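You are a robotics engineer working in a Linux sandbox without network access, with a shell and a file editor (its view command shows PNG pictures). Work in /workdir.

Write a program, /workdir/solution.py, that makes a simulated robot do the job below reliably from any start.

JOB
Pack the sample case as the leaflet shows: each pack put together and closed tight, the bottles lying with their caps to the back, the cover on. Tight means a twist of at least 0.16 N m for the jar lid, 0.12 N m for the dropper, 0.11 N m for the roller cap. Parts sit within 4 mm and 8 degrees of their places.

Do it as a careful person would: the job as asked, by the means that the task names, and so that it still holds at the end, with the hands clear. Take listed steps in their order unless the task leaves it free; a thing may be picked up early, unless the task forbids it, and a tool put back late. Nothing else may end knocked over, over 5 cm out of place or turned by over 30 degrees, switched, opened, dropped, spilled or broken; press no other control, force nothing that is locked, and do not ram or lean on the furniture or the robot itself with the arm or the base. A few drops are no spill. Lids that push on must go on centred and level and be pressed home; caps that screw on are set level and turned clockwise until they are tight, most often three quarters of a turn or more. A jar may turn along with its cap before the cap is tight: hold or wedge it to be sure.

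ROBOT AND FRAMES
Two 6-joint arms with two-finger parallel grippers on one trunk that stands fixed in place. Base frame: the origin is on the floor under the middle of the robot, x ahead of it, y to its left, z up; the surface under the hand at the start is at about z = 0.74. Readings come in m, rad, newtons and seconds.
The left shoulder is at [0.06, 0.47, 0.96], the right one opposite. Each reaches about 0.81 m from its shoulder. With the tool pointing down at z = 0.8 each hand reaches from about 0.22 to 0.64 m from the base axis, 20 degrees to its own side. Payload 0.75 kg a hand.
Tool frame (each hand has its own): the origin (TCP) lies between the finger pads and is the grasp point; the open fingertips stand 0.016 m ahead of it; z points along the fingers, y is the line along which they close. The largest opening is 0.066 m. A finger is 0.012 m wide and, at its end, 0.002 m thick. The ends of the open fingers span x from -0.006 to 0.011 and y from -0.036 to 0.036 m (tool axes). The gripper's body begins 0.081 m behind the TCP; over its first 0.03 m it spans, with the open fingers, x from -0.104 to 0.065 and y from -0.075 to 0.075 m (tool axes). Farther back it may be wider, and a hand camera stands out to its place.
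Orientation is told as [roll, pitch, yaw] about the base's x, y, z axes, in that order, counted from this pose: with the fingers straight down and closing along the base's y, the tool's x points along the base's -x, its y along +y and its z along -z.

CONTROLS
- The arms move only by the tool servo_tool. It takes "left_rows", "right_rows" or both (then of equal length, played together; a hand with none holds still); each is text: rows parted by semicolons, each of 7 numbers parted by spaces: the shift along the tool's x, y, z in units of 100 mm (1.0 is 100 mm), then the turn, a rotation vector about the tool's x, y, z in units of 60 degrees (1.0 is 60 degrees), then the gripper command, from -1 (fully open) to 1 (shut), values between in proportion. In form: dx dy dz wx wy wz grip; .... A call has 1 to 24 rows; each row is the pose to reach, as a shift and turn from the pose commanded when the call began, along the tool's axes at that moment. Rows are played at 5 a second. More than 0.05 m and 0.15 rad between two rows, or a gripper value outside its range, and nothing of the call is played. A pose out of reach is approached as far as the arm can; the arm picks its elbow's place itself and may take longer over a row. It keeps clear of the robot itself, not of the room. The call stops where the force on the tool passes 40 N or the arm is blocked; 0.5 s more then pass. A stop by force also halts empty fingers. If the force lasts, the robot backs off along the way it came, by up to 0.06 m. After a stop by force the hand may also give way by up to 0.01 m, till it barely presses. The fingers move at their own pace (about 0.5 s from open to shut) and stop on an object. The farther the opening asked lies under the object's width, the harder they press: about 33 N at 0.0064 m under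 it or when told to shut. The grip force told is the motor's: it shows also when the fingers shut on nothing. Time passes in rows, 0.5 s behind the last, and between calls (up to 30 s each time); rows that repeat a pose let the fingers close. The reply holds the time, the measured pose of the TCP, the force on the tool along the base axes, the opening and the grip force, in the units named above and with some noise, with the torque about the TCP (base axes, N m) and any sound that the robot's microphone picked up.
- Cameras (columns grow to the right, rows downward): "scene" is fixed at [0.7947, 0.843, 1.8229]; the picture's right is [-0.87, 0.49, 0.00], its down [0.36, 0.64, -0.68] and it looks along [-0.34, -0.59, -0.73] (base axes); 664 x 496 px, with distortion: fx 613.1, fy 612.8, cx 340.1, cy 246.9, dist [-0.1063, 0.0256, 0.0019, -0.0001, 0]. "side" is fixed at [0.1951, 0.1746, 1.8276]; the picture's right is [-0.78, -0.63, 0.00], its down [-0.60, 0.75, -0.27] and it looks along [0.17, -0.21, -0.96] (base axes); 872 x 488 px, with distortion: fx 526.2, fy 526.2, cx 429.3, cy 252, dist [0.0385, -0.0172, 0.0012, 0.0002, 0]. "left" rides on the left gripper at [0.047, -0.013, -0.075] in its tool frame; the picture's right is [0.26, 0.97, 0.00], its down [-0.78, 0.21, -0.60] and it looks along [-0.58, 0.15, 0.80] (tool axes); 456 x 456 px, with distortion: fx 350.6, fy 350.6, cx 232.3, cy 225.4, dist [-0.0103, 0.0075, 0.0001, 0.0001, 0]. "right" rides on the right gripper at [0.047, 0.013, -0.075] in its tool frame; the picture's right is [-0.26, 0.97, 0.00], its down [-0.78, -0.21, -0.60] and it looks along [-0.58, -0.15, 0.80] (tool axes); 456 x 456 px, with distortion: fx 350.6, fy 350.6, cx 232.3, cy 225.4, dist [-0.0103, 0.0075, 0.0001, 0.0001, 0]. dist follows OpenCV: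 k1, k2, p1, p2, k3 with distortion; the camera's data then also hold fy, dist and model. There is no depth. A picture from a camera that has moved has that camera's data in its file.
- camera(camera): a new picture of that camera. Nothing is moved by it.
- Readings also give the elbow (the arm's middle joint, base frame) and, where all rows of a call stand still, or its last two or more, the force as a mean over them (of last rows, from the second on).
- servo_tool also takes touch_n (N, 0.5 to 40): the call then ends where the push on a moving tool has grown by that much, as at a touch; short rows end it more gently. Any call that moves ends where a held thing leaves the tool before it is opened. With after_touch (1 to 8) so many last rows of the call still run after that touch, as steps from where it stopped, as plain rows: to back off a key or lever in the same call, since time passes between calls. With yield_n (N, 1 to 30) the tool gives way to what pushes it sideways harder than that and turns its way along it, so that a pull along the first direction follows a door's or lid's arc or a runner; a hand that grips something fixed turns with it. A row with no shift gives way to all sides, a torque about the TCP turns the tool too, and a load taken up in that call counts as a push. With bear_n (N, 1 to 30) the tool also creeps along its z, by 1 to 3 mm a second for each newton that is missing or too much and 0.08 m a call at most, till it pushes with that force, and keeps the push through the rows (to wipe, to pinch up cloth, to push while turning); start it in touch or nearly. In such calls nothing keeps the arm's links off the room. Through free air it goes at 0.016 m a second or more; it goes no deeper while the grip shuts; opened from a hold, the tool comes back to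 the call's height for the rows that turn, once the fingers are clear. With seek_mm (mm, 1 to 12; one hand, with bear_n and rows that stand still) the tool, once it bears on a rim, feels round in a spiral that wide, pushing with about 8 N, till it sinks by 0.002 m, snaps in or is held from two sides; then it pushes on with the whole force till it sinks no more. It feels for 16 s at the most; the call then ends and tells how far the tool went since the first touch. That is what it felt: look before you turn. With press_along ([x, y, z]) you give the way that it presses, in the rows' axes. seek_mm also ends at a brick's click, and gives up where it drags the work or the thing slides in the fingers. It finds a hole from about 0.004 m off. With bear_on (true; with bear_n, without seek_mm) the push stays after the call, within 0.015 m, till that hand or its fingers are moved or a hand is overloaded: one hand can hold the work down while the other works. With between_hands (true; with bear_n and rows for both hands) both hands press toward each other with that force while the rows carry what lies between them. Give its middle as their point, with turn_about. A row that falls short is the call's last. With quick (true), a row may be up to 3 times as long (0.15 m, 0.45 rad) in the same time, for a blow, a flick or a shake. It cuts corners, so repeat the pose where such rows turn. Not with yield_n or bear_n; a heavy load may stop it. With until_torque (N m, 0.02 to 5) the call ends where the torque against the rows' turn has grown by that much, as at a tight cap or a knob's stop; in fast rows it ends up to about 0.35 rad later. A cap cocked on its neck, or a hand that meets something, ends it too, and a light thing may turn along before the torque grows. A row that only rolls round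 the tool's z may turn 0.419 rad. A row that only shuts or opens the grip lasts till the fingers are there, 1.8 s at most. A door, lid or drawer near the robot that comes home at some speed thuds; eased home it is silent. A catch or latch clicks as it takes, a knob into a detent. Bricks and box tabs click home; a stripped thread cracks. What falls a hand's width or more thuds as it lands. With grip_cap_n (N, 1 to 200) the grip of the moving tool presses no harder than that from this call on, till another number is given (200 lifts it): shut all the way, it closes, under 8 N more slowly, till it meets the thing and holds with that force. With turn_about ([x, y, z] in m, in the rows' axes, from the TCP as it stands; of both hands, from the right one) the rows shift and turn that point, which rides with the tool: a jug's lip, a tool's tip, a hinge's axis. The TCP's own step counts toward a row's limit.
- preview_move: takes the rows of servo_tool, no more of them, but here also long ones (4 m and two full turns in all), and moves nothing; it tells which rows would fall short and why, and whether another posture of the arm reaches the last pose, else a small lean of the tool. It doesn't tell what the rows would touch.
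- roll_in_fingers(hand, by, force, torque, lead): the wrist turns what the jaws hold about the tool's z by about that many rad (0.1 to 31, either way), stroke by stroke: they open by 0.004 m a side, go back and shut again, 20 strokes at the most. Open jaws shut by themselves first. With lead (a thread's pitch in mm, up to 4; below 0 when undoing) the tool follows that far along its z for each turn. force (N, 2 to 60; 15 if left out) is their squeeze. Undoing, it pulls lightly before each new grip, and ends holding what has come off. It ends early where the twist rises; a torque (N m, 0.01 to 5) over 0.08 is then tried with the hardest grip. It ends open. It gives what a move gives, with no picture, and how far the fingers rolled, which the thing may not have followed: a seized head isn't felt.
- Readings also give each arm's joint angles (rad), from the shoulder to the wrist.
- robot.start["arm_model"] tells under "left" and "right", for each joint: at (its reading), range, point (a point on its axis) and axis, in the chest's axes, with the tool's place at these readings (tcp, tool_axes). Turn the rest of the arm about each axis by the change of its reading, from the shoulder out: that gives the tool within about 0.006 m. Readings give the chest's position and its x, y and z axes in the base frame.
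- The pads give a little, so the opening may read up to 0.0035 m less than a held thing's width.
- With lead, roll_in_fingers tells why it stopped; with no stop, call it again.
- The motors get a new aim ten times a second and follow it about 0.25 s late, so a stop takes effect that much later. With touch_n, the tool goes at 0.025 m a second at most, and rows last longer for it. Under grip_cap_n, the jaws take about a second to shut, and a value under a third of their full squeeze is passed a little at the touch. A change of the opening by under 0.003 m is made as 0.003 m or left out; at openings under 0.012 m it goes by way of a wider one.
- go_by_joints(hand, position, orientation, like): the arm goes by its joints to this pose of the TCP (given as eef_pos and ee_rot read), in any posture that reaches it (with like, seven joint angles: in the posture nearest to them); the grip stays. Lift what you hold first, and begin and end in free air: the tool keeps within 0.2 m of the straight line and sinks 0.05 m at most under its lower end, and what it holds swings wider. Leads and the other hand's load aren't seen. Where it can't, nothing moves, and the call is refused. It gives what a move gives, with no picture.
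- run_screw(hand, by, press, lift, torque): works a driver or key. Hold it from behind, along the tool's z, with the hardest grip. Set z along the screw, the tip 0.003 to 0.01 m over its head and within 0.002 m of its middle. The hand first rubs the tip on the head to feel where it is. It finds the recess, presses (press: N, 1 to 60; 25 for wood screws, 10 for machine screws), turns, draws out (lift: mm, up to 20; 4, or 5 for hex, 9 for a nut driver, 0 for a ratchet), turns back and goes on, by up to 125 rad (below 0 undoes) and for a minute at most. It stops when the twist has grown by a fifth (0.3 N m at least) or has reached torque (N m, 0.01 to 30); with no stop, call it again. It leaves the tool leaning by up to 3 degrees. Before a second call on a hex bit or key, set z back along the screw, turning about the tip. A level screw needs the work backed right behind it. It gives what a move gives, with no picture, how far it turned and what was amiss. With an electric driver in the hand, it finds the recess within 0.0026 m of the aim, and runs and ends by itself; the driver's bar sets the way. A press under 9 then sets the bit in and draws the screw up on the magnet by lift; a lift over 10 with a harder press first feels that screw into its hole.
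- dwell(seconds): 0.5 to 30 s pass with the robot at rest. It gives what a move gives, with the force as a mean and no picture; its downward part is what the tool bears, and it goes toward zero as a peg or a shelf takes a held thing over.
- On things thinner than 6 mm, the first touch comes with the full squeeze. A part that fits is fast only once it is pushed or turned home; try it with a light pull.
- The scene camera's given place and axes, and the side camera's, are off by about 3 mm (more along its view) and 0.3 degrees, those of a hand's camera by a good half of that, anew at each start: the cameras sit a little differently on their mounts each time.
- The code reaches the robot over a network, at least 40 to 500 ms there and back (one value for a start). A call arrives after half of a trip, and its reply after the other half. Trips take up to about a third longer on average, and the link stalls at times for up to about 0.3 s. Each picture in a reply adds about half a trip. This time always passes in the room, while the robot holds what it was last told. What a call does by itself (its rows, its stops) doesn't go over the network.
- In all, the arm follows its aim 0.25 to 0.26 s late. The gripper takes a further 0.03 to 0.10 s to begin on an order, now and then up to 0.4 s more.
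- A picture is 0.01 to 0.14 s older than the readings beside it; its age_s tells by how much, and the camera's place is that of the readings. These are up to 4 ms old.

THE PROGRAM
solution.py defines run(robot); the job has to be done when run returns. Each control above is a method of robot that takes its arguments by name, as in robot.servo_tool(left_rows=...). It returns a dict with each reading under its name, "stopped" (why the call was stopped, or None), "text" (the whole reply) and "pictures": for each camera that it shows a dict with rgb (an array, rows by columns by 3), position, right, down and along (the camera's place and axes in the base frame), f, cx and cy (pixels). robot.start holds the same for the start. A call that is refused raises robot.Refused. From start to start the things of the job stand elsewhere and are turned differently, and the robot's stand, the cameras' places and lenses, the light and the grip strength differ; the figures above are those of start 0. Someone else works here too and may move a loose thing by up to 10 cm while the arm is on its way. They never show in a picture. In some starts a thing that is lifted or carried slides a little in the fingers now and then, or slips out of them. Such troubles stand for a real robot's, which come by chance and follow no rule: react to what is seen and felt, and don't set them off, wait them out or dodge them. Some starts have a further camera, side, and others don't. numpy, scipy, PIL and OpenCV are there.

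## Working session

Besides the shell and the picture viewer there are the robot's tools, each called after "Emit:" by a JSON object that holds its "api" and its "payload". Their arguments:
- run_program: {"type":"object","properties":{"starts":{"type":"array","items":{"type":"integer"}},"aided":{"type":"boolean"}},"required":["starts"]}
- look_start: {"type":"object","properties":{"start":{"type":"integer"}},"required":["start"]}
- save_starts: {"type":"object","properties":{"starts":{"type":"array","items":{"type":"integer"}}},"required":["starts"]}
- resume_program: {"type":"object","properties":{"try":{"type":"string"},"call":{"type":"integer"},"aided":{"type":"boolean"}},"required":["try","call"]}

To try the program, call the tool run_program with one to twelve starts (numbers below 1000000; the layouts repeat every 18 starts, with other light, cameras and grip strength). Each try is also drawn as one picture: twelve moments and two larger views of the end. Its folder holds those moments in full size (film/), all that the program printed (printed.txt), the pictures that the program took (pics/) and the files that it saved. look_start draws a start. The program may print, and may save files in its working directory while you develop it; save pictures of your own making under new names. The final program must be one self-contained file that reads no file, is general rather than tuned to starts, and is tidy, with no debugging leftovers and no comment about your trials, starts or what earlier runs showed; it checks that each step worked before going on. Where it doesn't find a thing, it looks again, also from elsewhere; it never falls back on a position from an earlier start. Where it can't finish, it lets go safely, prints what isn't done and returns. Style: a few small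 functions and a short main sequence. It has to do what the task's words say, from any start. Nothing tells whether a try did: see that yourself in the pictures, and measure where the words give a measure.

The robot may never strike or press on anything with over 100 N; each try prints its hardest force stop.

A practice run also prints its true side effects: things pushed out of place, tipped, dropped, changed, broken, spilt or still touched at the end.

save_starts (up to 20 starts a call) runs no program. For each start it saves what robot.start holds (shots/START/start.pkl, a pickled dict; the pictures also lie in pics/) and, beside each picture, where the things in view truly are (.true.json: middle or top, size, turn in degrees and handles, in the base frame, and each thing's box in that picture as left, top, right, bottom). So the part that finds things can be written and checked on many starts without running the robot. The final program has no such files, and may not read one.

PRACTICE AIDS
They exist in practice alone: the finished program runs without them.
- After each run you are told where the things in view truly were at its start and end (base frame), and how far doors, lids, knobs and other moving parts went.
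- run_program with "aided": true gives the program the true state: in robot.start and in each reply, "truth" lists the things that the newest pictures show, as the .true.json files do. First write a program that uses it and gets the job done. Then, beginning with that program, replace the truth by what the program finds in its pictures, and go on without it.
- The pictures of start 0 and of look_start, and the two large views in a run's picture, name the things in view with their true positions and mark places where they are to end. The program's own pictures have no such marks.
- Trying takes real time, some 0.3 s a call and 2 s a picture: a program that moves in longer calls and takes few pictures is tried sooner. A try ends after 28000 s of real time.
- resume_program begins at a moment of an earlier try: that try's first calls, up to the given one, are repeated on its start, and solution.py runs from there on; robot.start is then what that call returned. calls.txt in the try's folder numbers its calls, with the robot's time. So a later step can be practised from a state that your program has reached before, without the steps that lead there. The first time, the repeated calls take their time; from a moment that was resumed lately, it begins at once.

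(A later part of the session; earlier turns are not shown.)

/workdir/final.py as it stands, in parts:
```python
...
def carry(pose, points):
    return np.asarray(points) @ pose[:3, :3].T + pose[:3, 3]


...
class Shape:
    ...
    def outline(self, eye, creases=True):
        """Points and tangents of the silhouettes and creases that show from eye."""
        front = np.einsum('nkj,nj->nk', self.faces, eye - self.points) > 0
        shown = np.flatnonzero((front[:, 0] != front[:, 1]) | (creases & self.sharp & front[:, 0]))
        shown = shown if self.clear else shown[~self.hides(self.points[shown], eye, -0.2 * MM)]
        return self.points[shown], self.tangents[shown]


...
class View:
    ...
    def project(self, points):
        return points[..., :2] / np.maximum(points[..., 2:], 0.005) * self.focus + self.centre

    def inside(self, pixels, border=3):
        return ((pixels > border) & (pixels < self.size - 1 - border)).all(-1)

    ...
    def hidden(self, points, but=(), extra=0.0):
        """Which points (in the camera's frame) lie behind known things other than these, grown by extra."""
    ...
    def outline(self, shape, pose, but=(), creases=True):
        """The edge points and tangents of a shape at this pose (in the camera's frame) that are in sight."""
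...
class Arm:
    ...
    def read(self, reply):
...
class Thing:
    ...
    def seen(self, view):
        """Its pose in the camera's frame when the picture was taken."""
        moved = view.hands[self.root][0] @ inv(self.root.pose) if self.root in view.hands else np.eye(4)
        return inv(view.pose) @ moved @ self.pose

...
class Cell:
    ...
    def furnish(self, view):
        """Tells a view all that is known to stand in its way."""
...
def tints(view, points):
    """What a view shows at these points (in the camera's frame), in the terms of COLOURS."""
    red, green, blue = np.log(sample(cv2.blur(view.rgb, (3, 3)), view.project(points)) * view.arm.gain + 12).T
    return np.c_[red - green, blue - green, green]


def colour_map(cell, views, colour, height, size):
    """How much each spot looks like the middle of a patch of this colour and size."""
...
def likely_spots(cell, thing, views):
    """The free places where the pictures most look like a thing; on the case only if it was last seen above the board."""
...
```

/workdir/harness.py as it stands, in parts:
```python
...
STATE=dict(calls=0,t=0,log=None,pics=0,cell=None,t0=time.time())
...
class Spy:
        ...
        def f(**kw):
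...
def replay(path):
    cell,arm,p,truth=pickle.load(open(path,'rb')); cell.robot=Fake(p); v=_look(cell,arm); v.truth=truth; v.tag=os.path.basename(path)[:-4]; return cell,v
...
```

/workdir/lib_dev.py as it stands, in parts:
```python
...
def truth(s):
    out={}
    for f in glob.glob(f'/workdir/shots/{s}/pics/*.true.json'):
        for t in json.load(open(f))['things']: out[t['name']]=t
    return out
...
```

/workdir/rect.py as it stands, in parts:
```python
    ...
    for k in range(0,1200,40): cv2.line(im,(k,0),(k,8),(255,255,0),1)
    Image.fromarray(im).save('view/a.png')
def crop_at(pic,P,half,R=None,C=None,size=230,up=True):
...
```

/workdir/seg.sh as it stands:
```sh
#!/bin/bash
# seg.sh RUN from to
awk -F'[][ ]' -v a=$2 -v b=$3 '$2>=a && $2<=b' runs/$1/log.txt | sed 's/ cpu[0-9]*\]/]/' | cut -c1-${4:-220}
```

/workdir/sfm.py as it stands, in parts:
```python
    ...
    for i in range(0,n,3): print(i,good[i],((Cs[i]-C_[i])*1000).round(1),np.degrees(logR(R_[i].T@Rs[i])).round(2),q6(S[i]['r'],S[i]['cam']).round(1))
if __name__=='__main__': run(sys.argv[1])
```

```bash
cd /workdir; ./seg.sh 055_start131 800 1050 250; ls runs/055_start131/s_* | sed 's/.*\///' | tr '\n' ' '
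```

```text
[800 1379s] grasp insert right 1.558 [0.99, 0.88, -0.44, -0.48, 1.46, 2.3]
[804 1386s]   adjust ('insert', [0.7, -1.5, 0.0, -0.0, -0.0, 0.3], 0.59) [86]
[804 1386s]     true? insert d=[2.6, -5.3, 0.6] tilt 90/90 yaw 110/-70
[808 1391s]   closed on insert 13.9 [1.15, -0.13, 0.2]
[811 1393s]   held insert [3.41, 3.95, 3.8] 0.548 [0.1, -0.5, -2.5, 0.3, 1.5, 0.2]
[816 1402s]   held insert [3.86, 3.82, 3.52] 0.518 [1.4, -0.2, 0.4, 0.1, 0.7, 0.2]
[816 1402s]   adjust ('roller bottle', [-1.8, -1.2, 0.0, -0.0, -0.0, -0.0], 0.01) [79]
[816 1402s] TROUBLE the roller bottle is not where it was
[834 1424s]   adjust ('roller bottle', [0.5, -0.2, -0.0, -0.0, 0.0, 1.3], 0.38) [85]
[834 1424s]   adjust ('roller bottle', [-0.2, 1.5, 0.0, 0.0, 0.0, -0.1], 0.07) [86]
[834 1424s]   adjust ('roller bottle', [-1.1, -1.6, -0.0, -0.0, 0.0, -3.7], 0.53) [81]
[834 1424s]   adjust ('roller bottle', [0.3, -0.3, -0.0, 0.0, -0.0, 1.6], 0.19) [83]
[834 1424s]   adjust ('roller bottle', [0.8, -1.2, -0.0, 0.0, 0.0, 0.0], 0.08) [81]
[834 1424s]   adjust ('roller bottle', [-0.1, -1.7, -0.0, 0.0, 0.0, -0.0], 0.07) [88]
[834 1424s]   adjust ('roller bottle', [-1.2, -0.2, -0.0, -0.0, 0.0, 1.1], 0.41) [89]
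[834 1424s]   adjust ('roller bottle', [-0.3, -0.1, -0.0, 0.0, 0.0, 0.0], 0.01) [86]
[834 1424s]   adjust ('roller bottle', [0.8, -0.1, 0.0, -0.0, 0.0, -3.6], 0.58) [79]
[834 1424s]   adjust ('roller bottle', [-0.9, 0.5, -0.0, -0.0, 0.0, 1.7], 0.25) [90]
[834 1424s]   adjust ('roller bottle', [-0.7, 0.5, -0.0, 0.0, 0.0, -0.0], 0.01) [85]
[834 1424s]   adjust ('roller bottle', [0.2, -0.7, -0.0, -0.0, 0.0, -0.1], 0.06) [81]
[834 1424s]   adjust ('roller bottle', [-0.4, 1.1, 0.0, -0.0, 0.0, -6.3], 0.05) [49]
[834 1424s]   adjust ('roller bottle', [2.3, 0.8, 0.0, -0.0, -0.0, -0.0], 0.09) [55]
[834 1424s]   adjust ('roller bottle', [-0.1, 0.8, 0.0, -0.0, 0.0, -1.4], 0.03) [43]
[834 1424s]   adjust ('roller bottle', [2.0, 0.3, 0.0, -0.0, -0.0, -0.2], 0.15) [71]
[834 1424s]   adjust ('roller bottle', [1.9, -0.0, 0.0, -0.0, -0.0, -1.1], 0.17) [77]
[834 1424s]   adjust ('roller bottle', [1.2, -1.1, -0.0, -0.0, -0.0, 0.0], 0.07) [64]
[841 1436s]   adjust ('roller bottle', [-0.1, -0.2, -0.0, -0.0, 0.0, 1.3], 0.4) [87]
[841 1436s]   adjust ('roller bottle', [0.5, 1.1, 0.0, 0.0, 0.0, -0.1], 0.06) [84]
[841 1436s]   adjust ('roller bottle', [0.0, 0.0, 0.0, -0.0, 0.0, -3.6], 0.58) [79]
[841 1436s]   adjust ('roller bottle', [-0.2, -0.3, -0.0, 0.0, -0.0, 1.7], 0.19) [85]
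[841 1436s]   adjust ('roller bottle', [0.5, -0.2, -0.0, 0.0, 0.0, -0.2], 0.07) [83]
[841 1436s]   adjust ('roller bottle', [-0.2, -1.6, -0.0, -0.0, -0.0, -0.0], 0.05) [83]
[847 1445s]   adjust ('roller bottle', [-0.2, -0.3, 0.0, -0.0, 0.0, -3.7], 0.56) [79]
[847 1445s]   adjust ('roller bottle', [-1.0, -0.5, -0.0, 0.0, 0.0, -0.0], 0.08) [87]
[847 1445s]   adjust ('roller bottle', [-0.0, 0.4, 0.0, -0.0, 0.0, 1.2], 0.31) [82]
[847 1445s]   adjust ('roller bottle', [0.4, -0.9, -0.0, -0.0, 0.0, -3.3], 0.28) [81]
[847 1445s]   adjust ('roller bottle', [-0.4, 0.3, -0.0, -0.0, -0.0, 0.1], 0.06) [88]
[847 1445s]   adjust ('roller bottle', [2.0, 0.8, -0.0, 0.0, 0.0, -0.0], 0.06) [82]
[847 1445s] found roller bottle [3.83, 4.25, 0.65] 4.249
[847 1445s]     true? roller bottle d=[2.6, -2.3, -0.1] tilt 90/90 yaw 58/-32
[847 1445s] == put_in_insert
[847 1445s] stand_ready roller bottle 0
[851 1454s]   held insert [2.22, 2.33, 2.54] 0.426 [-3.2, 0.5, 4.0, -0.4, -6.2, -0.4]
[854 1457s]     lowered [-0.3, 1.1] [2.96, -0.3, 1.57] tips 2.515 over -1.57
[857 1460s] relocate roller bottle 0.641 [0.4, -0.19, 0.75]
[857 1460s] grasp roller bottle right 0.591 [0.55, 0.97, -0.63, -0.29, 1.68, 2.68]
[862 1474s]   adjust ('roller bottle', [-1.3, -2.4, 0.0, -0.0, 0.0, 0.4], 0.31) [145]
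[862 1474s]     true? roller bottle d=[1.4, -4.7, -0.1] tilt 90/90 yaw 58/-32
[866 1479s]   closed on roller bottle 18.3 [0.81, 0.13, 1.08]
[869 1481s]   held roller bottle [1.63, 3.24, 3.3] 0.423 [2.2, 0.3, -5.1, 0.1, 1.0, -0.1]
[874 1494s]   held roller bottle [4.8, 4.79, 4.54] 0.528 [1.5, 0.3, -0.6, 0.4, 0.3, 0.2]
[880 1500s]     lowered [-0.3, -1.7] [-1.29, 0.87, -5.37] tips -3.585 over 5.375
[883 1502s] grasp insert right 1.803 [0.02, 0.52, 0.18, 0.23, 1.11, -2.47]
[883 1502s] TROUBLE found no free way
[886 1510s]   said servo_tool ["right hand out of reach, approached as far as the arm can: row 2 (row 2: the arm would meet the robot's body; short by 0.006 m and 0.0 rad)"] 
[886 1510s]   REFUSED go_by_joints it found no way there; nothing moved {'hand': 'right', 'position': [0.32, -0.172, 0.839], 'orientation': [0.01, 1.041, -2.955], 'like': [1.247, 0.419, 0.0, 2.357, -1.812, 0.891, -0.457]} [([1.183, 0.459, 0.0, 2.327,
[886 1510s] == put_in_insert
[891 1521s]   adjust ('roller cap', [-0.4, 0.3, 0.0, 0.0, -0.0, -0.0], 0.51) [40]
[891 1521s]   adjust ('perfume bottle', [0.1, -0.0, -0.0, 0.0, -0.0, 0.3], 0.6) [172]
[894 1524s]   adjust ('hanger', [-0.9, 0.5, -0.0, 0.0, -0.0, -0.3], 0.55) [227]
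[894 1524s]   adjust ('insert', [-0.8, -3.1, -0.0, 0.0, 0.0, -0.0], 0.43) [42]
[894 1524s]   adjust ('perfume cap', [-1.0, 1.3, 0.0, -0.0, -0.0, -0.0], 0.34) [55]
[894 1524s]   adjust ('compact', [-0.5, 0.5, -0.0, -0.0, -0.0, -0.6], 0.71) [185]
[897 1528s]   adjust ('case', [-0.5, 1.0, -0.0, 0.0, 0.0, -0.2], 0.72) [324, 0, 0, 0, 0, 0, 0]
[897 1528s]   adjust ('roller bottle', [1.6, -1.3, 0.0, -0.0, 0.0, -0.0], 0.44) [62]
[897 1528s] stand_ready roller bottle 1.856
[897 1528s] grasp insert right 1.803 [0.02, 0.52, 0.18, 0.23, 1.11, -2.47]
[900 1534s]   adjust ('insert', [-2.0, -1.9, -0.0, -0.0, -0.0, 1.0], 0.5) [45]
[900 1534s]     true? insert d=[2.4, -2.5, 0.5] tilt 90/90 yaw -47/132
[904 1539s]   closed on insert 15.1 [-2.33, -0.0, 0.87]
[907 1541s]   held insert [0.48, 0.56, 0.91] 0.249 [-4.8, -0.3, 4.6, 0.3, 9.4, 0.4]
[911 1548s]   held insert [0.74, 0.95, 0.42] 0.189 [1.1, -0.2, 0.4, 0.0, -0.5, -0.2]
[911 1548s]   adjust ('roller bottle', [1.8, -2.3, 0.0, -0.0, 0.0, 0.6], 0.55) [38]
[917 1553s]   held insert [1.02, 0.73, 0.44] 0.202 [0.6, -0.3, -0.1, 0.4, -1.8, 0.2]
[917 1553s]   adjust ('insert', [-0.1, 0.0, 0.0, -0.1, 0.1, -0.1], 0.21) ('roller bottle', [-0.2, 0.1, -0.2, -0.0, 0.0, 0.1], 0.43) [91, 85, 41, 86]
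[917 1553s]     true? insert d=[7.1, -6.0, -4.3] tilt 2/21 roller bottle d=[3.4, -2.8, 0.3] tilt 0/0
[923 1558s]     lowered [1.5, 1.5, -0.9] [-1.79, -1.97, -4.33] tips 29.428 over 4.325
[928 1562s]   adjust ('roller bottle', [-0.0, 0.0, -0.0, 0.0, -0.0, 0.1], 0.33) [87, 69]
[928 1562s]   adjust ('insert', [-2.2, 1.4, -1.6, -0.0, -0.0, 0.0], 0.22) [71]
[935 1572s]   adjust ('roller bottle', [0.8, -1.1, 0.0, 0.0, 0.0, 0.2], 0.44) [90, 116]
[935 1572s]   adjust ('insert', [-0.7, 0.8, -1.2, -0.9, 1.2, -0.0], 0.39) [44, 54]
[935 1572s]   adjust ('insert', [-0.7, 1.2, -1.7, -0.6, -0.4, 0.5], 0.19) [47, 50]
[935 1572s]   adjust ('insert', [0.0, -0.4, 0.7, 1.0, 0.3, 0.0], 0.06) [51, 68]
[935 1572s]   adjust ('insert', [-0.7, 0.4, -0.6, 0.6, -0.8, -0.0], 0.06) [49, 63]
[935 1572s] seated? insert 2.684
[935 1572s]     gap? insert 192 192
[935 1572s]     true?
[935 1572s] TROUBLE the insert does not seem to be in its seat
[944 1584s]   adjust ('roller bottle', [-0.2, 1.5, 0.0, -0.0, 0.0, -0.1], 0.44) [83, 93]
[944 1584s]   adjust ('insert', [-0.5, -1.0, -1.7, -0.4, 1.1, -0.1], 0.36) [40, 44]
[944 1584s]   adjust ('insert', [-0.4, -1.6, -0.5, 1.4, -0.5, 0.0], 0.14) [45, 45]
[944 1584s]   adjust ('insert', [0.5, -1.2, 0.5, -0.6, 1.7, 0.0], 0.06) [53, 52]
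[944 1584s]   adjust ('insert', [0.2, -1.4, -0.9, 0.1, -0.1, -0.0], 0.04) [50, 55]
[944 1584s] seated? insert 2.182
[944 1584s]     gap? insert 192 186
[960 1605s]   adjust ('insert', [-0.3, -0.4, 0.1, 0.0, -0.0, -7.1], 0.22) [65, 44, 48]
[960 1605s]   adjust ('insert', [0.7, 0.2, 0.0, -0.0, 0.0, -0.0], 0.34) [62, 27, 43]
[960 1605s]   adjust ('insert', [-0.1, -0.0, -0.1, -0.0, -0.0, -0.0], 0.28) [78, 44, 51]
[960 1605s]   adjust ('insert', [-0.3, -0.1, 2.0, 2.4, 4.2, 1.2], 0.22) [69, 43, 52]
[960 1605s]   adjust ('insert', [0.4, 0.5, -0.8, -0.5, -1.6, 2.0], 0.27) [61, 54, 52]
[960 1605s]   adjust ('insert', [-1.1, -0.0, -0.1, -0.0, 0.0, -0.2], 0.35) [60, 30, 46]
[960 1605s]   adjust ('insert', [2.1, 0.5, -0.0, 0.0, -0.0, 0.1], 0.33) [60, 33, 45]
[960 1605s]   adjust ('insert', [1.2, 1.1, -0.1, -0.0, -0.0, 0.0], 0.2) [75, 45, 54]
[960 1605s]   adjust ('insert', [1.5, -1.1, -0.1, 0.0, -0.0, -0.1], 0.22) [80, 50, 52]
[966 1615s]   adjust ('insert', [0.6, 0.7, 0.2, 0.0, -0.0, -4.2], 0.12) [61, 51, 63, 48, 53]
[966 1615s]   adjust ('insert', [0.2, 0.3, 0.0, -0.0, 0.0, -0.0], 0.34) [61, 34, 56, 30, 44]
[966 1615s]   adjust ('insert', [-0.5, 0.5, 0.0, -0.0, -0.0, -0.0], 0.24) [69, 57, 74, 45, 55]
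[966 1615s]   adjust ('insert', [0.1, -0.7, 1.5, 3.3, -0.9, -6.2], 0.19) [55, 58, 68, 47, 44]
[966 1615s]   adjust ('insert', [-0.4, 1.0, 1.0, 0.7, -0.5, 1.5], 0.23) [57, 61, 69, 56, 52]
[966 1615s]   adjust ('insert', [1.0, 0.8, -0.1, 0.0, 0.0, 0.1], 0.32) [55, 34, 63, 30, 49]
[966 1615s]   adjust ('insert', [0.5, -1.1, 0.1, -0.0, -0.0, 0.2], 0.25) [60, 36, 56, 28, 45]
[966 1615s]   adjust ('insert', [-0.0, -0.5, 0.0, -0.0, -0.0, 0.1], 0.21) [70, 55, 75, 50, 55]
[966 1615s]   adjust ('insert', [1.5, 0.4, 0.0, -0.0, 0.0, -0.0], 0.2) [67, 59, 74, 47, 56]
[966 1615s] found insert [2.9] 3.601
[966 1615s]     true? insert d=[2.9, -2.3, 1.0] tilt 0/149
[966 1615s] == put_in_insert
[969 1621s]   adjust ('hanger', [0.1, 0.6, -0.0, -0.0, -0.0, -0.9], 0.38) [203]
[969 1621s]   adjust ('insert', [2.2, -3.4, -0.0, 0.0, 0.0, -0.1], 0.38) [36]
[969 1621s]   adjust ('roller cap', [0.4, 0.0, 0.0, -0.0, 0.0, -0.3], 0.74) [52]
[969 1621s]   adjust ('perfume bottle', [0.5, -0.2, 0.0, -0.0, 0.0, 0.2], 0.58) [182]
[972 1625s]   adjust ('case', [0.3, 0.4, -0.0, 0.0, -0.0, -0.2], 0.56) [162, 0, 0, 0, 0, 26, 0]
[972 1625s]   adjust ('roller bottle', [-0.3, -0.7, 0.0, -0.0, 0.0, 0.0], 0.47) [54]
[972 1625s]   adjust ('perfume cap', [0.4, -0.2, 0.0, -0.0, -0.0, 0.0], 0.52) [35]
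[972 1625s]   adjust ('compact', [0.6, -1.0, 0.0, 0.0, -0.0, -0.1], 0.64) [171]
[972 1625s] stand_ready roller bottle 1.902
[972 1625s] grasp insert right 1.938 [0.43, 0.4, 0.3, -0.06, 0.85, 0.4]
[975 1632s]   adjust ('insert', [-1.3, -0.3, -0.0, 0.0, -0.0, 0.0], 0.44) [68]
[975 1632s]     true? insert d=[1.6, -2.6, 1.0] tilt 0/149
[979 1636s]   said servo_tool ['stopped in row 1 (right hand): the force on the tool passed its limit at 40 N (the readings are from after the stop); the commanded pose is now the measured one'] [[0.22, -0.456, 0.0, 2.042, 0.003, 1.552, 0.222], [0.42
[979 1636s] TROUBLE the right arm was stopped: stopped in row 1 (right hand): the force on the tool passed its limit at 40 N (the readings are from after the stop); the commanded pose is now the measured one
[983 1640s] == put_in_insert
[987 1646s]   adjust ('roller cap', [-0.2, 0.1, -0.0, -0.0, 0.0, 0.0], 0.73) [51]
[987 1646s]   adjust ('perfume bottle', [0.2, -0.4, 0.0, -0.0, 0.0, 0.3], 0.58) [151]
[990 1649s]   adjust ('roller bottle', [-1.0, -0.8, 0.0, -0.0, -0.0, -0.0], 0.54) [75]
[990 1649s]   adjust ('insert', [-0.0, 1.8, -0.0, 0.0, 0.0, -0.0], 0.32) [37]
[990 1649s]   adjust ('perfume cap', [-0.1, -0.2, 0.0, 0.0, 0.0, -0.1], 0.55) [56]
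[990 1649s]   adjust ('compact', [0.4, -1.2, 0.0, -0.0, -0.0, -0.3], 0.67) [157]
[993 1653s]   adjust ('hanger', [-0.4, 0.1, 0.0, 0.0, 0.0, -0.1], 0.34) [201]
[996 1656s]   adjust ('case', [-0.2, 0.3, -0.0, 0.0, -0.0, -0.1], 0.65) [533, 0, 0, 0, 96, 78, 58]
[996 1656s] stand_ready roller bottle 1.902
[996 1656s] grasp insert right 1.938 [0.43, 0.39, 0.31, -0.06, 0.85, 0.66]
[999 1663s]   adjust ('insert', [-1.1, 1.2, -0.0, 0.0, -0.0, 0.1], 0.35) [65]
[999 1663s]     true? insert d=[2.5, -3.4, 1.0] tilt 0/149
[1003 1667s]   closed on insert 13.9 [0.05, -0.63, 0.88]
[1006 1670s]   held insert [2.09, 2.07, 4.77] 0.878 [0.7, -0.0, 1.5, 0.1, -23.7, 0.0]
[1010 1675s]   held insert [3.41, 3.2, 2.24] 0.436 [-0.3, 0.6, 1.2, -0.1, -1.2, 0.1]
[1010 1675s]   adjust ('roller bottle', [-1.1, -0.8, -0.0, 0.0, -0.0, -0.1], 0.59) [19]
[1016 1680s]   held insert [3.51, 3.41, 2.82] 0.587 [0.1, -0.3, -0.4, 0.3, -0.9, 0.0]
[1016 1680s]   adjust ('insert', [0.0, 0.2, 0.1, -0.1, 0.3, -0.0], 0.57) ('roller bottle', [0.3, -0.1, -0.1, 0.0, -0.0, -0.0], 0.54) [38, 39, 19, 15]
[1016 1680s]     true? insert d=[3.0, -3.2, -0.4] tilt 1/171 roller bottle d=[3.1, -4.2, 0.4] tilt 0/0
[1021 1684s]     lowered [-2.5, -1.2, -0.9] [-0.31, -0.43, -4.11] tips 68.179 over 4.109
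[1026 1688s]   adjust ('roller bottle', [1.6, -0.5, 0.0, -0.0, 0.0, -0.3], 0.44) [47, 49]
[1026 1688s]   adjust ('insert', [0.0, 0.3, 1.3, 0.0, 0.0, -0.0], 0.67) [52]
[1026 1688s]     gap? insert 96 0
[1026 1688s]     true? insert d=[3.6, -3.7, -4.0] tilt 0/180
[1026 1688s] == press_home_insert
[1026 1688s] stand_ready roller bottle 1.873
[1029 1692s]   adjust ('roller bottle', [0.1, 0.3, 0.0, 0.0, -0.0, -0.2], 0.31) [61, 66]
[1035 1698s]     lowered [-0.0, -0.4] [-2.14, 0.86, -4.11] tips 71.882 over 4.111
[1036 1699s]     press 4 [-3.3, -2.1, 13.8] [3.67, 1.2, 88.47] 
[1037 1700s]     press 7 [0.6, 0.8, 17.9] [3.82, 1.59, 88.38] 
[1038 1701s]     press 10 [2.0, 2.9, 21.8] [3.52, 1.76, 88.28] 
[1039 1702s]     press 13 [3.7, 3.7, 24.5] [3.35, 1.76, 88.19] 
[1040 1703s]     press 16 [3.3, 2.8, 25.6] [3.28, 1.51, 88.18] 
[1041 1704s]     press 19 [-0.3, 0.3, 26.7] [3.27, 1.44, 88.17] 
[1042 1705s]     press 22 [-2.9, -1.8, 27.1] [3.03, 1.33, 88.09] 
[1043 1706s]     press 25 [2.5, 3.2, 32.5] [3.03, 1.25, 88.09] 
[1044 1707s]     press 28 [0.5, 1.1, 34.8] [3.1, 1.39, 88.08] 
[1046 1709s] TROUBLE the insert did not snap in
s_0231_ends_roller_cap0.jpg s_0231_ends_roller_cap1.jpg s_0311_mate_jar0.jpg s_0311_mate_jar1.jpg s_0311_mate_jar2.jpg s_0359_mate_cup.jpg s_0373_seated_cup.jpg s_0406_mate_liner.jpg s_0415_seated_liner.jpg s_0446_mate_lid.jpg s_0456_seated_lid.jpg s_0478_hold_jar.jpg s_0527_hold_jar.jpg s_0560_mate_jar0.jpg s_0560_mate_jar1.jpg s_0560_mate_jar2.jpg s_0609_mate_dropper.jpg s_0632_seated_dropper.jpg s_0655_hold_dropper bottle.jpg s_0704_hold_dropper bottle.jpg s_0727_hold_dropper bottle.jpg s_0751_mate_dropper bottle0.jpg s_0751_mate_dropper bottle1.jpg s_0751_mate_dropper bottle2.jpg s_0917_mate_insert.jpg s_0928_seated_insert.jpg s_1016_mate_insert.jpg s_1026_seated_insert.jpg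 
```

```bash
cd /workdir; cat > lv.py <<'EOF'
"""dev: python3 lv.py RUN thing[,thing] half k cols call call ... -> view/a.png: crops of looks (raw | overlay)"""
import harness as H,sys,glob,numpy as np,cv2
from sol import *
run,names,half,k,cols=sys.argv[1],sys.argv[2].split(','),int(sys.argv[3]),float(sys.argv[4]),int(sys.argv[5]); tiles=[]
for c in sys.argv[6:]:
    fs=sorted(glob.glob(f'runs/{run}/looks/*.pkl')); f=min(fs,key=lambda f:abs(int(f[-8:-4])-int(c)))
    cell,v=H.replay(f); th=[cell[n] for n in names if cell[n].known]; t=v.truth.get(names[0])
    if cell[names[0]].known: p=v.project(carry(cell[names[0]].seen(v),cell[names[0]].shape.middle))
    else: p=v.project(carry(inv(v.pose),np.array(t['centre'])))
    im=cv2.getRectSubPix((255*(v.rgb/255)**.8).astype(np.uint8),(2*half,2*half),tuple(map(float,p))); im=cv2.resize(im,None,fx=k,fy=k,interpolation=cv2.INTER_CUBIC)
    for x in th:
        for q in v.project(carry(x.seen(v),v.outline(x.shape,x.seen(v),[x])[0])): cv2.circle(im,tuple(np.int32(np.round((q-p+half)*k-.5))),1,(255,0,0),-1)
    cv2.putText(im,f[-8:-4],(3,14),0,.5,(255,255,0),1); tiles.append(im)
while len(tiles)%cols: tiles.append(0*tiles[0])
cv2.imwrite('view/a.png',np.vstack([np.hstack(tiles[i:i+cols]) for i in range(0,len(tiles),cols)])[...,::-1])
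EOF
python3 lv.py 055_start131 insert 70 2 4 804 811 816 851 900 907 911 917 975 1006 1016 1026
```

```text
(no output)
```

View /workdir/view/a.png

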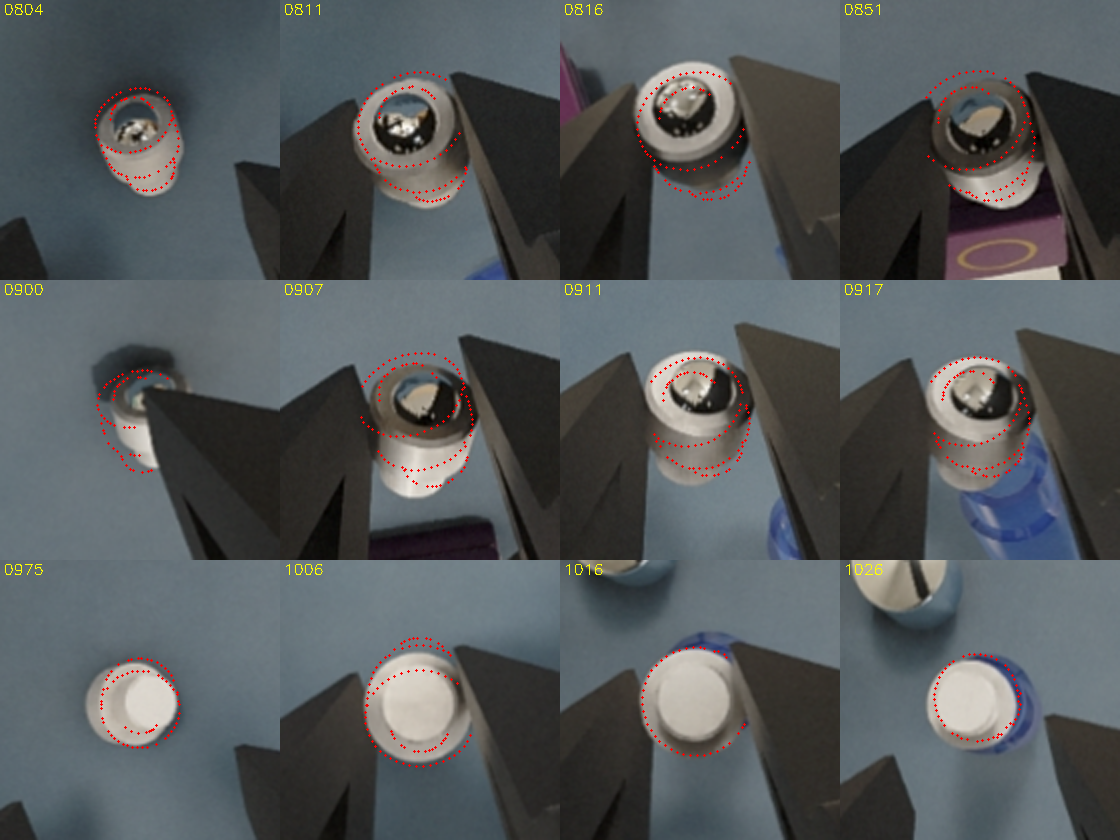

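```bash
cd /workdir; cat > theld.py <<'EOF'
import glob,re,collections,numpy as np
S=collections.defaultdict(list); O=collections.defaultdict(list)
for f in sorted(glob.glob('runs/04[1-9]*/log.txt')+glob.glob('runs/05*/log.txt')):
    L=open(f).read().splitlines()
    for i,l in enumerate(L):
        m=re.match(r'\[(\d+) .*?\]   held (.*?) \[([^\]]+)\] ([-\d.]+) ',l)
        if m:
            ev=max(map(float,m[3].split(','))); nxt=next((x for x in L[i:] if 'TROUBLE' in x or '] ==' in x),'')
            S[m[2]].append((ev,float(m[4]),f[5:-8],m[1],'T' if 'TROUBLE' in nxt else ''))
        m=re.match(r'\[(\d+) .*?\]   closed on (.*?) ([\d.]+) ',l)
        if m: O[m[2]].append(float(m[3]))
for k,v in S.items():
    print(k,len(v),np.percentile([x[0] for x in v],[0,5,25,50]).round(1).tolist(),[(x[0],x[2][:3]+'/'+x[2][9:],x[3],x[4]) for x in sorted(v)[:7]])
print(sorted(O['insert']))
EOF
python3 theld.py
```

```text
jar 155 [1.2, 1.9, 2.8, 3.8] [(1.18, '042/5', '441', ''), (1.21, '042/7', '482', ''), (1.72, '042/8', '496', ''), (1.76, '055/136', '496', ''), (1.78, '055/129', '544', ''), (1.81, '055/138', '571', ''), (1.83, '055/133', '534', '')]
cup 84 [5.9, 6.6, 7.3, 7.8] [(5.87, '042/4', '335', ''), (5.98, '042/4', '330', ''), (6.38, '042/6', '512', ''), (6.52, '042/6', '505', ''), (6.56, '042/6', '518', ''), (6.64, '055/137', '342', ''), (6.68, '055/137', '338', '')]
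liner 85 [5.2, 5.9, 6.7, 6.9] [(5.15, '042/4', '370', ''), (5.58, '042/6', '555', ''), (5.67, '055/138', '494', ''), (5.69, '042/8', '411', ''), (5.85, '042/4', '379', ''), (5.88, '042/10', '379', ''), (6.0, '051/32', '472', '')]
lid 84 [3.7, 4.2, 4.9, 5.6] [(3.74, '044/3', '396', ''), (3.83, '042/8', '455', ''), (4.1, '055/138', '539', ''), (4.12, '042/4', '416', ''), (4.19, '042/6', '615', ''), (4.23, '055/137', '422', ''), (4.34, '055/137', '419', '')]
dropper bottle 183 [2.5, 3.4, 4.1, 4.9] [(2.46, '042/8', '929', ''), (2.82, '042/10', '746', ''), (2.83, '042/6', '892', ''), (2.85, '042/10', '582', ''), (2.89, '042/6', '884', ''), (2.98, '042/8', '835', ''), (3.12, '042/10', '676', '')]
dropper 89 [3.4, 4.1, 4.8, 5.1] [(3.45, '042/7', '692', 'T'), (3.76, '042/10', '629', ''), (3.79, '042/6', '758', ''), (3.99, '042/5', '564', ''), (4.11, '042/10', '633', ''), (4.16, '042/8', '606', 'T'), (4.18, '055/133', '696', '')]
insert 104 [0.9, 2.4, 3.1, 3.9] [(0.91, '055/131', '907', 'T'), (0.95, '055/131', '911', 'T'), (1.02, '055/131', '917', 'T'), (2.12, '042/4', '754', ''), (2.29, '042/8', '977', ''), (2.37, '055/137', '752', ''), (2.41, '046/9', '757', '')]
roller cap 141 [1.3, 3.2, 4.1, 4.7] [(1.32, '051/33', '819', ''), (2.43, '051/30', '849', ''), (2.78, '055/141', '1371', ''), (2.81, '042/2', '924', ''), (3.06, '042/10', '860', ''), (3.12, '042/10', '856', ''), (3.16, '055/138', '1106', '')]
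roller bottle 171 [1.8, 3.1, 4.7, 5.5] [(1.82, '044/9', '860', ''), (1.9, '051/33', '885', ''), (2.02, '042/5', '726', ''), (2.42, '055/131', '791', 'T'), (2.51, '055/131', '786', 'T'), (2.52, '042/5', '720', ''), (2.59, '044/5', '783', '')]
perfume cap 81 [1.9, 2.0, 2.8, 3.4] [(1.9, '042/8', '1216', ''), (1.97, '042/6', '1202', ''), (2.01, '042/6', '1207', ''), (2.04, '051/30', '1146', ''), (2.05, '042/8', '1221', ''), (2.14, '042/6', '1211', ''), (2.14, '042/7', '1398', '')]
perfume bottle 131 [1.9, 2.6, 3.8, 4.4] [(1.91, '042/8', '1311', ''), (1.98, '055/137', '1105', ''), (2.25, '042/7', '1495', ''), (2.36, '055/129', '1117', 'T'), (2.37, '042/8', '1286', ''), (2.46, '042/8', '1316', ''), (2.51, '042/10', '1127', '')]
compact 85 [4.2, 5.4, 6.8, 7.7] [(4.21, '045/11', '1168', ''), (4.63, '042/6', '1338', ''), (4.65, '042/2', '1218', ''), (4.72, '055/138', '1532', ''), (5.34, '042/6', '1342', ''), (5.78, '042/6', '1334', ''), (5.97, '055/135', '1172', '')]
[13.6, 13.6, 13.6, 13.6, 13.6, 13.7, 13.7, 13.7, 13.7, 13.7, 13.7, 13.7, 13.7, 13.7, 13.8, 13.8, 13.8, 13.8, 13.8, 13.8, 13.8, 13.8, 13.8, 13.9, 13.9, 13.9, 13.9, 13.9, 13.9, 13.9, 13.9, 13.9, 13.9, 13.9, 13.9, 14.0, 14.0, 15.1]
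```

```bash
cd /workdir; ./seg.sh 055_start139 760 1250 200 | grep -v "adjust ('insert'.*\[[0-9]*, [0-9]*, [0-9]*" | grep -v "adjust ('\(case\|hanger\|compact\|perfume\|roller cap\|cover\)" | cut -c1-210 | head -60
```

```text
[764 1337s]   held dropper bottle [5.0, 4.36, 4.15] 0.454 [-0.1, 0.4, 0.3, -0.1, -0.4, -0.1]
[772 1353s]   adjust ('dropper bottle', [-0.7, -0.5, 0.1, 0.0, 1.1, 0.1], 0.4) ('case', [0.1, 0.2, -0.3, -0.0, 0.0, 0.2], 0.65) [73, 32, 53, 71, 468, 1, 0, 0, 71, 355, 0, 0, 0, 114]
[772 1353s]   adjust ('dropper bottle', [-0.1, -0.1, 0.1, 0.0, 0.0, 0.1], 0.41) ('case', [0.2, -0.1, -0.2, -0.0, 0.0, 0.0], 0.67) [74, 32, 56, 73, 468, 1, 0, 0, 70, 352, 0, 0, 0, 113]
[772 1353s]     true? dropper bottle d=[-4.0, -1.2, 0.8] tilt 91/90 yaw 1/90 case d=[-5.6, -0.7, -0.5] tilt 0/0
[772 1353s]   adjust ('dropper bottle', [0.3, 0.5, -0.0, -0.2, -0.4, -0.0], 0.4) ('case', [-0.2, 0.6, 0.9, -0.0, -0.0, 0.1], 0.66) [101, 60, 76, 31, 53, 76, 77, 1, 0, 0, 69, 468, 2, 0, 0, 70, 354, 0, 
[772 1353s]   adjust ('dropper bottle', [0.1, 0.1, -0.1, -0.0, 0.1, 0.0], 0.4) ('case', [-0.1, -0.0, 0.1, -0.0, -0.0, -0.0], 0.66) [100, 57, 74, 29, 53, 74, 76, 1, 0, 0, 70, 468, 2, 0, 0, 71, 353, 0, 
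[772 1353s]     true? dropper bottle d=[-4.4, -0.7, 1.1] tilt 90/90 yaw 1/90 case d=[-5.9, -0.1, 0.6] tilt 0/0
[781 1362s]     lowered [-1.2, -2.7, -3.6, -2.8, -2.3] [-1.17, -1.43, -5.04] tips 19.684 over 5.039
[791 1375s]   adjust ('dropper bottle', [-0.3, -1.5, 0.0, 0.0, -0.3, -0.5], 0.45) [88, 56, 68, 39]
[791 1375s]   adjust ('dropper bottle', [-4.6, -2.5, -0.0, 0.0, -0.0, -1.7], 0.31) [92, 45, 88, 34]
[791 1375s]   adjust ('dropper bottle', [-2.2, -1.3, -0.0, -0.0, 0.2, 0.5], 0.17) [61, 56, 65, 40]
[791 1375s]   adjust ('dropper bottle', [0.2, -3.5, 0.0, -0.0, -1.0, 1.2], 0.18) [102, 59, 101, 37]
[791 1375s]   adjust ('dropper bottle', [-0.8, -2.7, -0.1, 0.0, -0.0, 2.1], 0.21) [106, 32, 90, 15]
[791 1375s] seated? dropper bottle 5.546 2.827
[791 1375s]     true? dropper bottle d=[-5.0, 0.9, 0.0] tilt 90/90 yaw 1/90
[791 1375s] == put_in_insert
[795 1382s]   adjust ('insert', [-0.6, -1.0, 0.0, -0.0, -0.0, -0.7], 0.36) [41]
[798 1386s]   adjust ('roller bottle', [0.3, -0.2, 0.0, -0.0, 0.0, 0.0], 0.45) [68]
[801 1390s] stand_ready roller bottle 1.92
[801 1390s] grasp insert right 1.735 [0.6, 0.13, 0.99, -0.94, 0.67, 2.43]
[805 1400s]   adjust ('insert', [1.0, -1.7, 0.0, -0.0, -0.0, 1.1], 0.6) [92]
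[805 1400s]     true? insert d=[-3.2, -3.1, 0.7] tilt 90/90 yaw 124/-57
[809 1404s]   closed on insert 13.9 [-0.35, 0.07, 0.44]
[812 1407s]   held insert [3.73, 2.8, 2.54] 0.424 [-0.6, -0.0, 1.1, 0.1, -3.1, 0.1]
[817 1416s]   held insert [2.76, 4.22, 3.98] 0.583 [1.3, 0.3, -0.1, -0.0, -0.0, 0.2]
[817 1416s]   adjust ('roller bottle', [-0.1, 1.3, -0.0, -0.0, 0.0, -0.1], 0.45) [84]
[822 1420s]   held insert [4.72, 4.75, 4.3] 0.631 [0.3, -0.0, -0.4, 0.1, 0.2, 0.1]
[822 1420s]     true? insert d=[-5.4, 0.8, -0.2] tilt 0/3 roller bottle d=[-5.3, 0.6, 0.8] tilt 0/0
[826 1424s]     lowered [-0.6, 0.3, -3.7] [-1.78, -0.97, -2.53] tips 20.871 over 2.527
[831 1429s]   adjust ('roller bottle', [0.9, -0.9, -0.0, -0.0, -0.0, 0.5], 0.37) [85, 75]
[831 1429s]   adjust ('insert', [-1.0, 2.4, 3.4, -0.0, -0.0, 0.0], 0.2) [75]
[838 1438s]   adjust ('roller bottle', [-0.1, -0.0, 0.0, -0.0, -0.0, 0.5], 0.31) [92, 99]
[838 1438s]   adjust ('insert', [-0.0, 0.0, -1.2, -0.2, 0.6, -0.0], 0.27) [45, 44]
[838 1438s]   adjust ('insert', [-0.4, -0.3, 0.5, -0.1, 1.3, 0.1], 0.3) [56, 53]
[838 1438s]   adjust ('insert', [-0.3, 0.3, -0.8, 0.8, 0.0, 0.1], 0.38) [54, 53]
[838 1438s]   adjust ('insert', [-0.3, 0.2, -0.9, -2.0, -0.4, -0.0], 0.29) [71, 54]
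[838 1438s] seated? insert 2.618
[838 1438s]     gap? insert 192 0
[838 1438s]     true?
[838 1438s] TROUBLE the insert does not seem to be in its seat
[846 1449s]   adjust ('roller bottle', [-0.1, -1.8, 0.0, 0.0, -0.0, -0.2], 0.37) [81, 117]
[846 1449s]   adjust ('insert', [0.3, 0.5, -0.7, 0.9, 0.6, 0.0], 0.24) [50, 50]
[846 1449s]   adjust ('insert', [0.2, 0.9, 0.1, 1.1, -0.8, -0.6], 0.23) [55, 62]
[846 1449s]   adjust ('insert', [0.4, 0.6, -1.5, 1.2, -0.7, -0.1], 0.22) [58, 62]
[846 1449s]   adjust ('insert', [0.0, 1.1, -0.7, -4.4, -2.2, -0.2], 0.26) [48, 67]
[846 1449s] seated? insert 1.436
[846 1449s]     gap? insert 192 0
[861 1467s] found insert [0.0, 0.0, 0.0, -0.79] 1.436
[910 1529s]   adjust ('insert', [0.9, -0.4, -0.0, 0.0, 0.0, -1.1], 0.05) [48]
[910 1529s]   adjust ('insert', [-0.0, 0.5, 0.0, 0.0, 0.0, -1.0], 0.17) [47]
[910 1529s]   adjust ('insert', [0.5, -0.1, -0.0, 0.0, -0.0, 0.0], 0.1) [43]
[910 1529s]   adjust ('insert', [-0.1, 0.2, 0.0, -0.0, 0.0, -0.0], 0.08) [43]
[910 1529s]   adjust ('insert', [0.1, 0.4, 0.0, -0.0, 0.0, 0.0], 0.08) [52]
[910 1529s]   adjust ('insert', [1.2, 0.2, -0.0, -0.0, 0.0, -0.0], 0.1) [51]
[910 1529s]   adjust ('insert', [0.5, -0.2, -0.5, -2.4, 0.4, -3.0], 0.02) [42]
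[910 1529s]   adjust ('insert', [0.6, 0.4, 0.0, -1.7, 2.1, -2.0], 0.24) [43]
[910 1529s]   adjust ('insert', [0.9, -0.0, -0.3, -0.2, 0.5, -0.3], 0.15) [45]
[910 1529s]   adjust ('insert', [-0.8, -0.1, 0.4, -4.2, 2.8, -4.9], 0.19) [45]
[910 1529s]   adjust ('insert', [0.9, -0.1, -0.3, -0.1, 0.5, -0.1], 0.13) [42]
[910 1529s]   adjust ('insert', [1.0, 0.0, -0.3, -0.1, 0.4, -0.2], 0.12) [44]
```

```bash
cd /workdir; python3 lv.py 055_start139 "insert,roller bottle" 60 2.3 4 817 822 831 835 838 843 846 1170; ./seg.sh 055_start139 1160 1215 200 | grep -v "adjust" | cut -c1-170 | head -30
```

```text
[1160 1951s] found insert [0.27, 0.92, 0.55, 0.12] 1.186
[1160 1951s] TROUBLE cannot find the insert
[1171 1969s] seated? insert 3.052
[1171 1969s]     gap? insert 192 0
[1186 1984s] found insert [0.07, 0.0, -0.34, -0.1] 3.052
```

View /workdir/view/a.png

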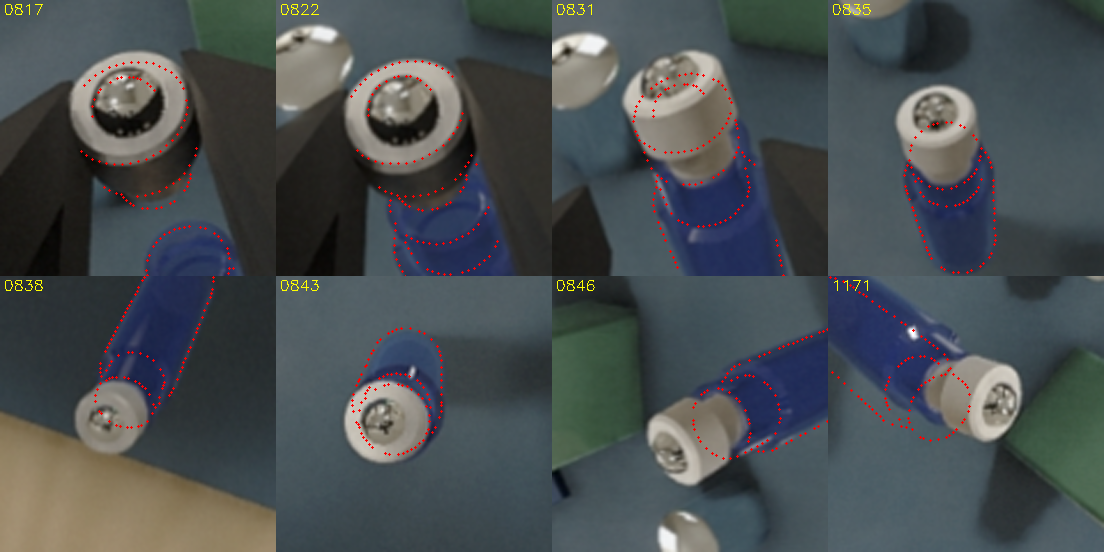

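```bash
cd /workdir; cat >> theld.py <<'EOF'
print()
for k,v in O.items(): print(k,len(v),np.percentile(v,[0,5,50,95,100]).round(1).tolist(), sorted(v)[-4:])
EOF
python3 theld.py | tail -13; ./seg.sh 055_start141 100 1000 200 | grep "insert" | grep -v "adjust" | cut -c1-170 | head -30
```

```text
jar 87 [0.0, 49.2, 50.2, 50.9, 51.2] [51.0, 51.0, 51.0, 51.2]
cup 31 [45.2, 45.3, 46.2, 46.6, 46.6] [46.5, 46.6, 46.6, 46.6]
liner 33 [45.1, 45.2, 45.6, 45.9, 45.9] [45.9, 45.9, 45.9, 45.9]
lid 64 [52.1, 52.2, 52.8, 53.0, 53.3] [53.0, 53.1, 53.2, 53.3]
dropper 62 [21.3, 21.6, 22.0, 22.2, 22.4] [22.2, 22.3, 22.4, 22.4]
dropper bottle 93 [30.9, 31.0, 31.7, 32.0, 32.5] [32.0, 32.2, 32.2, 32.5]
insert 38 [13.6, 13.6, 13.8, 14.0, 15.1] [13.9, 14.0, 14.0, 15.1]
roller cap 83 [18.9, 18.9, 19.2, 19.5, 19.6] [19.5, 19.5, 19.5, 19.6]
roller bottle 92 [17.5, 18.4, 18.6, 18.7, 18.9] [18.7, 18.8, 18.9, 18.9]
perfume cap 29 [21.1, 21.2, 21.6, 21.9, 22.1] [21.8, 21.8, 22.0, 22.1]
perfume bottle 67 [38.8, 38.9, 39.2, 39.4, 40.0] [39.4, 39.4, 39.5, 40.0]
compact 43 [0.0, 44.8, 45.0, 45.2, 45.3] [45.2, 45.2, 45.3, 45.3]
cover 30 [23.0, 23.0, 23.2, 23.4, 23.4] [23.4, 23.4, 23.4, 23.4]
[204 467s] found insert [-0.67, -0.49, -0.37, -0.12] 0
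[283 641s] found insert [-0.46, -0.19, -0.16, 0.58] 0
[333 720s] found insert [-0.59, -0.47, 0.1, -0.54] 0
[333 720s] TROUBLE cannot find the insert
[385 807s] found insert [0.09, 0.16, 0.1, 0.29] 0
[442 911s] found insert [-0.01, 0.04, -0.6, 0.74] 2.233
[442 911s]     true? insert d=[-178.4, 682.6, 2.0] tilt 0/72
[585 1151s] TROUBLE the insert is not where it was
[608 1188s] found insert [0.18, -0.05, -0.11, 0.63] 0.033
[665 1282s] found insert [-0.16, 0.83, -0.03, -0.36] 1.202
[716 1363s] found insert [-0.35, 0.18, -0.51, -0.59] 0
[716 1363s] TROUBLE cannot find the insert
[740 1409s] found insert [0.0, 0.0, 0.3, -0.0] 0.234
[792 1499s] found insert [0.19, -0.14, -0.1, -0.05] 0
[849 1590s] found insert [-0.34, -0.36, 0.37, 0.1] 0.117
[849 1590s] TROUBLE cannot find the insert
[881 1641s] found insert [0.74, 0.0, 0.31, 0.0] 0
[940 1745s] found insert [-0.32, -0.3, -0.18, 1.62] 5.135
[940 1745s]     true? insert d=[-5.6, -3.5, 1.4] tilt 70/72 yaw 90/37
```

```bash
cd /workdir; cat > tspot.py <<'EOF'
import harness as H,glob,pickle,sys,numpy as np,cv2
import sol
from sol import *
H.STATE['quiet']=1
def load(run,lo,hi):
    fs=[f for f in sorted(glob.glob(f'runs/{run}/looks/*.pkl')) if lo<=int(f[-8:-4])<=hi]
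    cell=H.replay(fs[-1])[0]; views=[]
    for f in fs:
        c,v=H.replay(f)
        if v.arm is None: continue
        arm=cell.left if v.arm.name=='left' else cell.right
        v.hands={(cell.left if h.name=='left' else cell.right):x for h,x in v.hands.items()}; v.arm=arm; views.append(v)
    return cell,views
if __name__=='__main__':
    cell,views=load('055_start141',55,204); t=np.array([.485,-.5,.748])+[-.0056,-.0035,0]
    tiles=[]
    for v in views:
        cell.furnish(v); p=carry(inv(v.pose),t)[None]
        if v.inside(v.project(p),10)[0]:
            im=cv2.resize(cv2.getRectSubPix(v.rgb,(100,100),tuple(map(float,v.project(p)[0]))),None,fx=2.5,fy=2.5,interpolation=cv2.INTER_CUBIC)
            cv2.putText(im,v.tag,(3,14),0,.5,(255,0,0),1); tiles.append(im); print(v.tag,norm(p).round(2),v.hidden(p),tints(v,p).round(2),tints(v,carry(inv(v.pose),t+[0.02,0,-.008])[None]).round(2))
    cv2.imwrite('view/a.png',np.hstack(tiles[:5])[...,::-1])
    sc=np.maximum(*(colour_map(cell,views,COLOURS['insert'],z,0.0075) for z in (.0075,.01)))
    spots=carry(cell['board'].pose,SPOTS.reshape(-1,3)); k=np.argsort(norm((spots-t)[:,:2],axis=1))[:9]; print(sc.ravel()[k].round(2),sc.max())
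    print(likely_spots(cell,cell['insert'],views).round(3))
EOF
python3 tspot.py
```

```text
0070 0.34 [False] [[ 0.   -0.03  5.06]] [[ 0.11 -0.3   4.88]]
0073 0.32 [False] [[-0.01 -0.03  5.17]] [[ 0.08 -0.2   5.09]]
0082 0.42 [False] [[-0.01 -0.02  5.23]] [[ 0.09 -0.26  5.03]]
0120 0.39 [False] [[ 0.   -0.06  5.19]] [[0.   0.   2.48]]
0126 0.44 [ True] [[ 0.02 -0.05  3.59]] [[ 0.06 -0.17  4.4 ]]
0141 0.31 [False] [[-0.01 -0.02  5.24]] [[ 0.08 -0.23  5.12]]
0144 0.3 [False] [[-0.01 -0.02  5.15]] [[ 0.09 -0.28  5.01]]
0169 0.41 [ True] [[-0.01 -0.05  3.02]] [[-0.01 -0.13  3.02]]
[ 0.07  0.09  0.05  0.04  0.01  0.09  0.03 -0.    0.01] 0.19869766270450195
[[ 0.333  0.367  0.75 ]
 [ 0.337  0.327  0.75 ]
 [ 0.363  0.357  0.75 ]
 [ 0.286 -0.258  0.75 ]]
```

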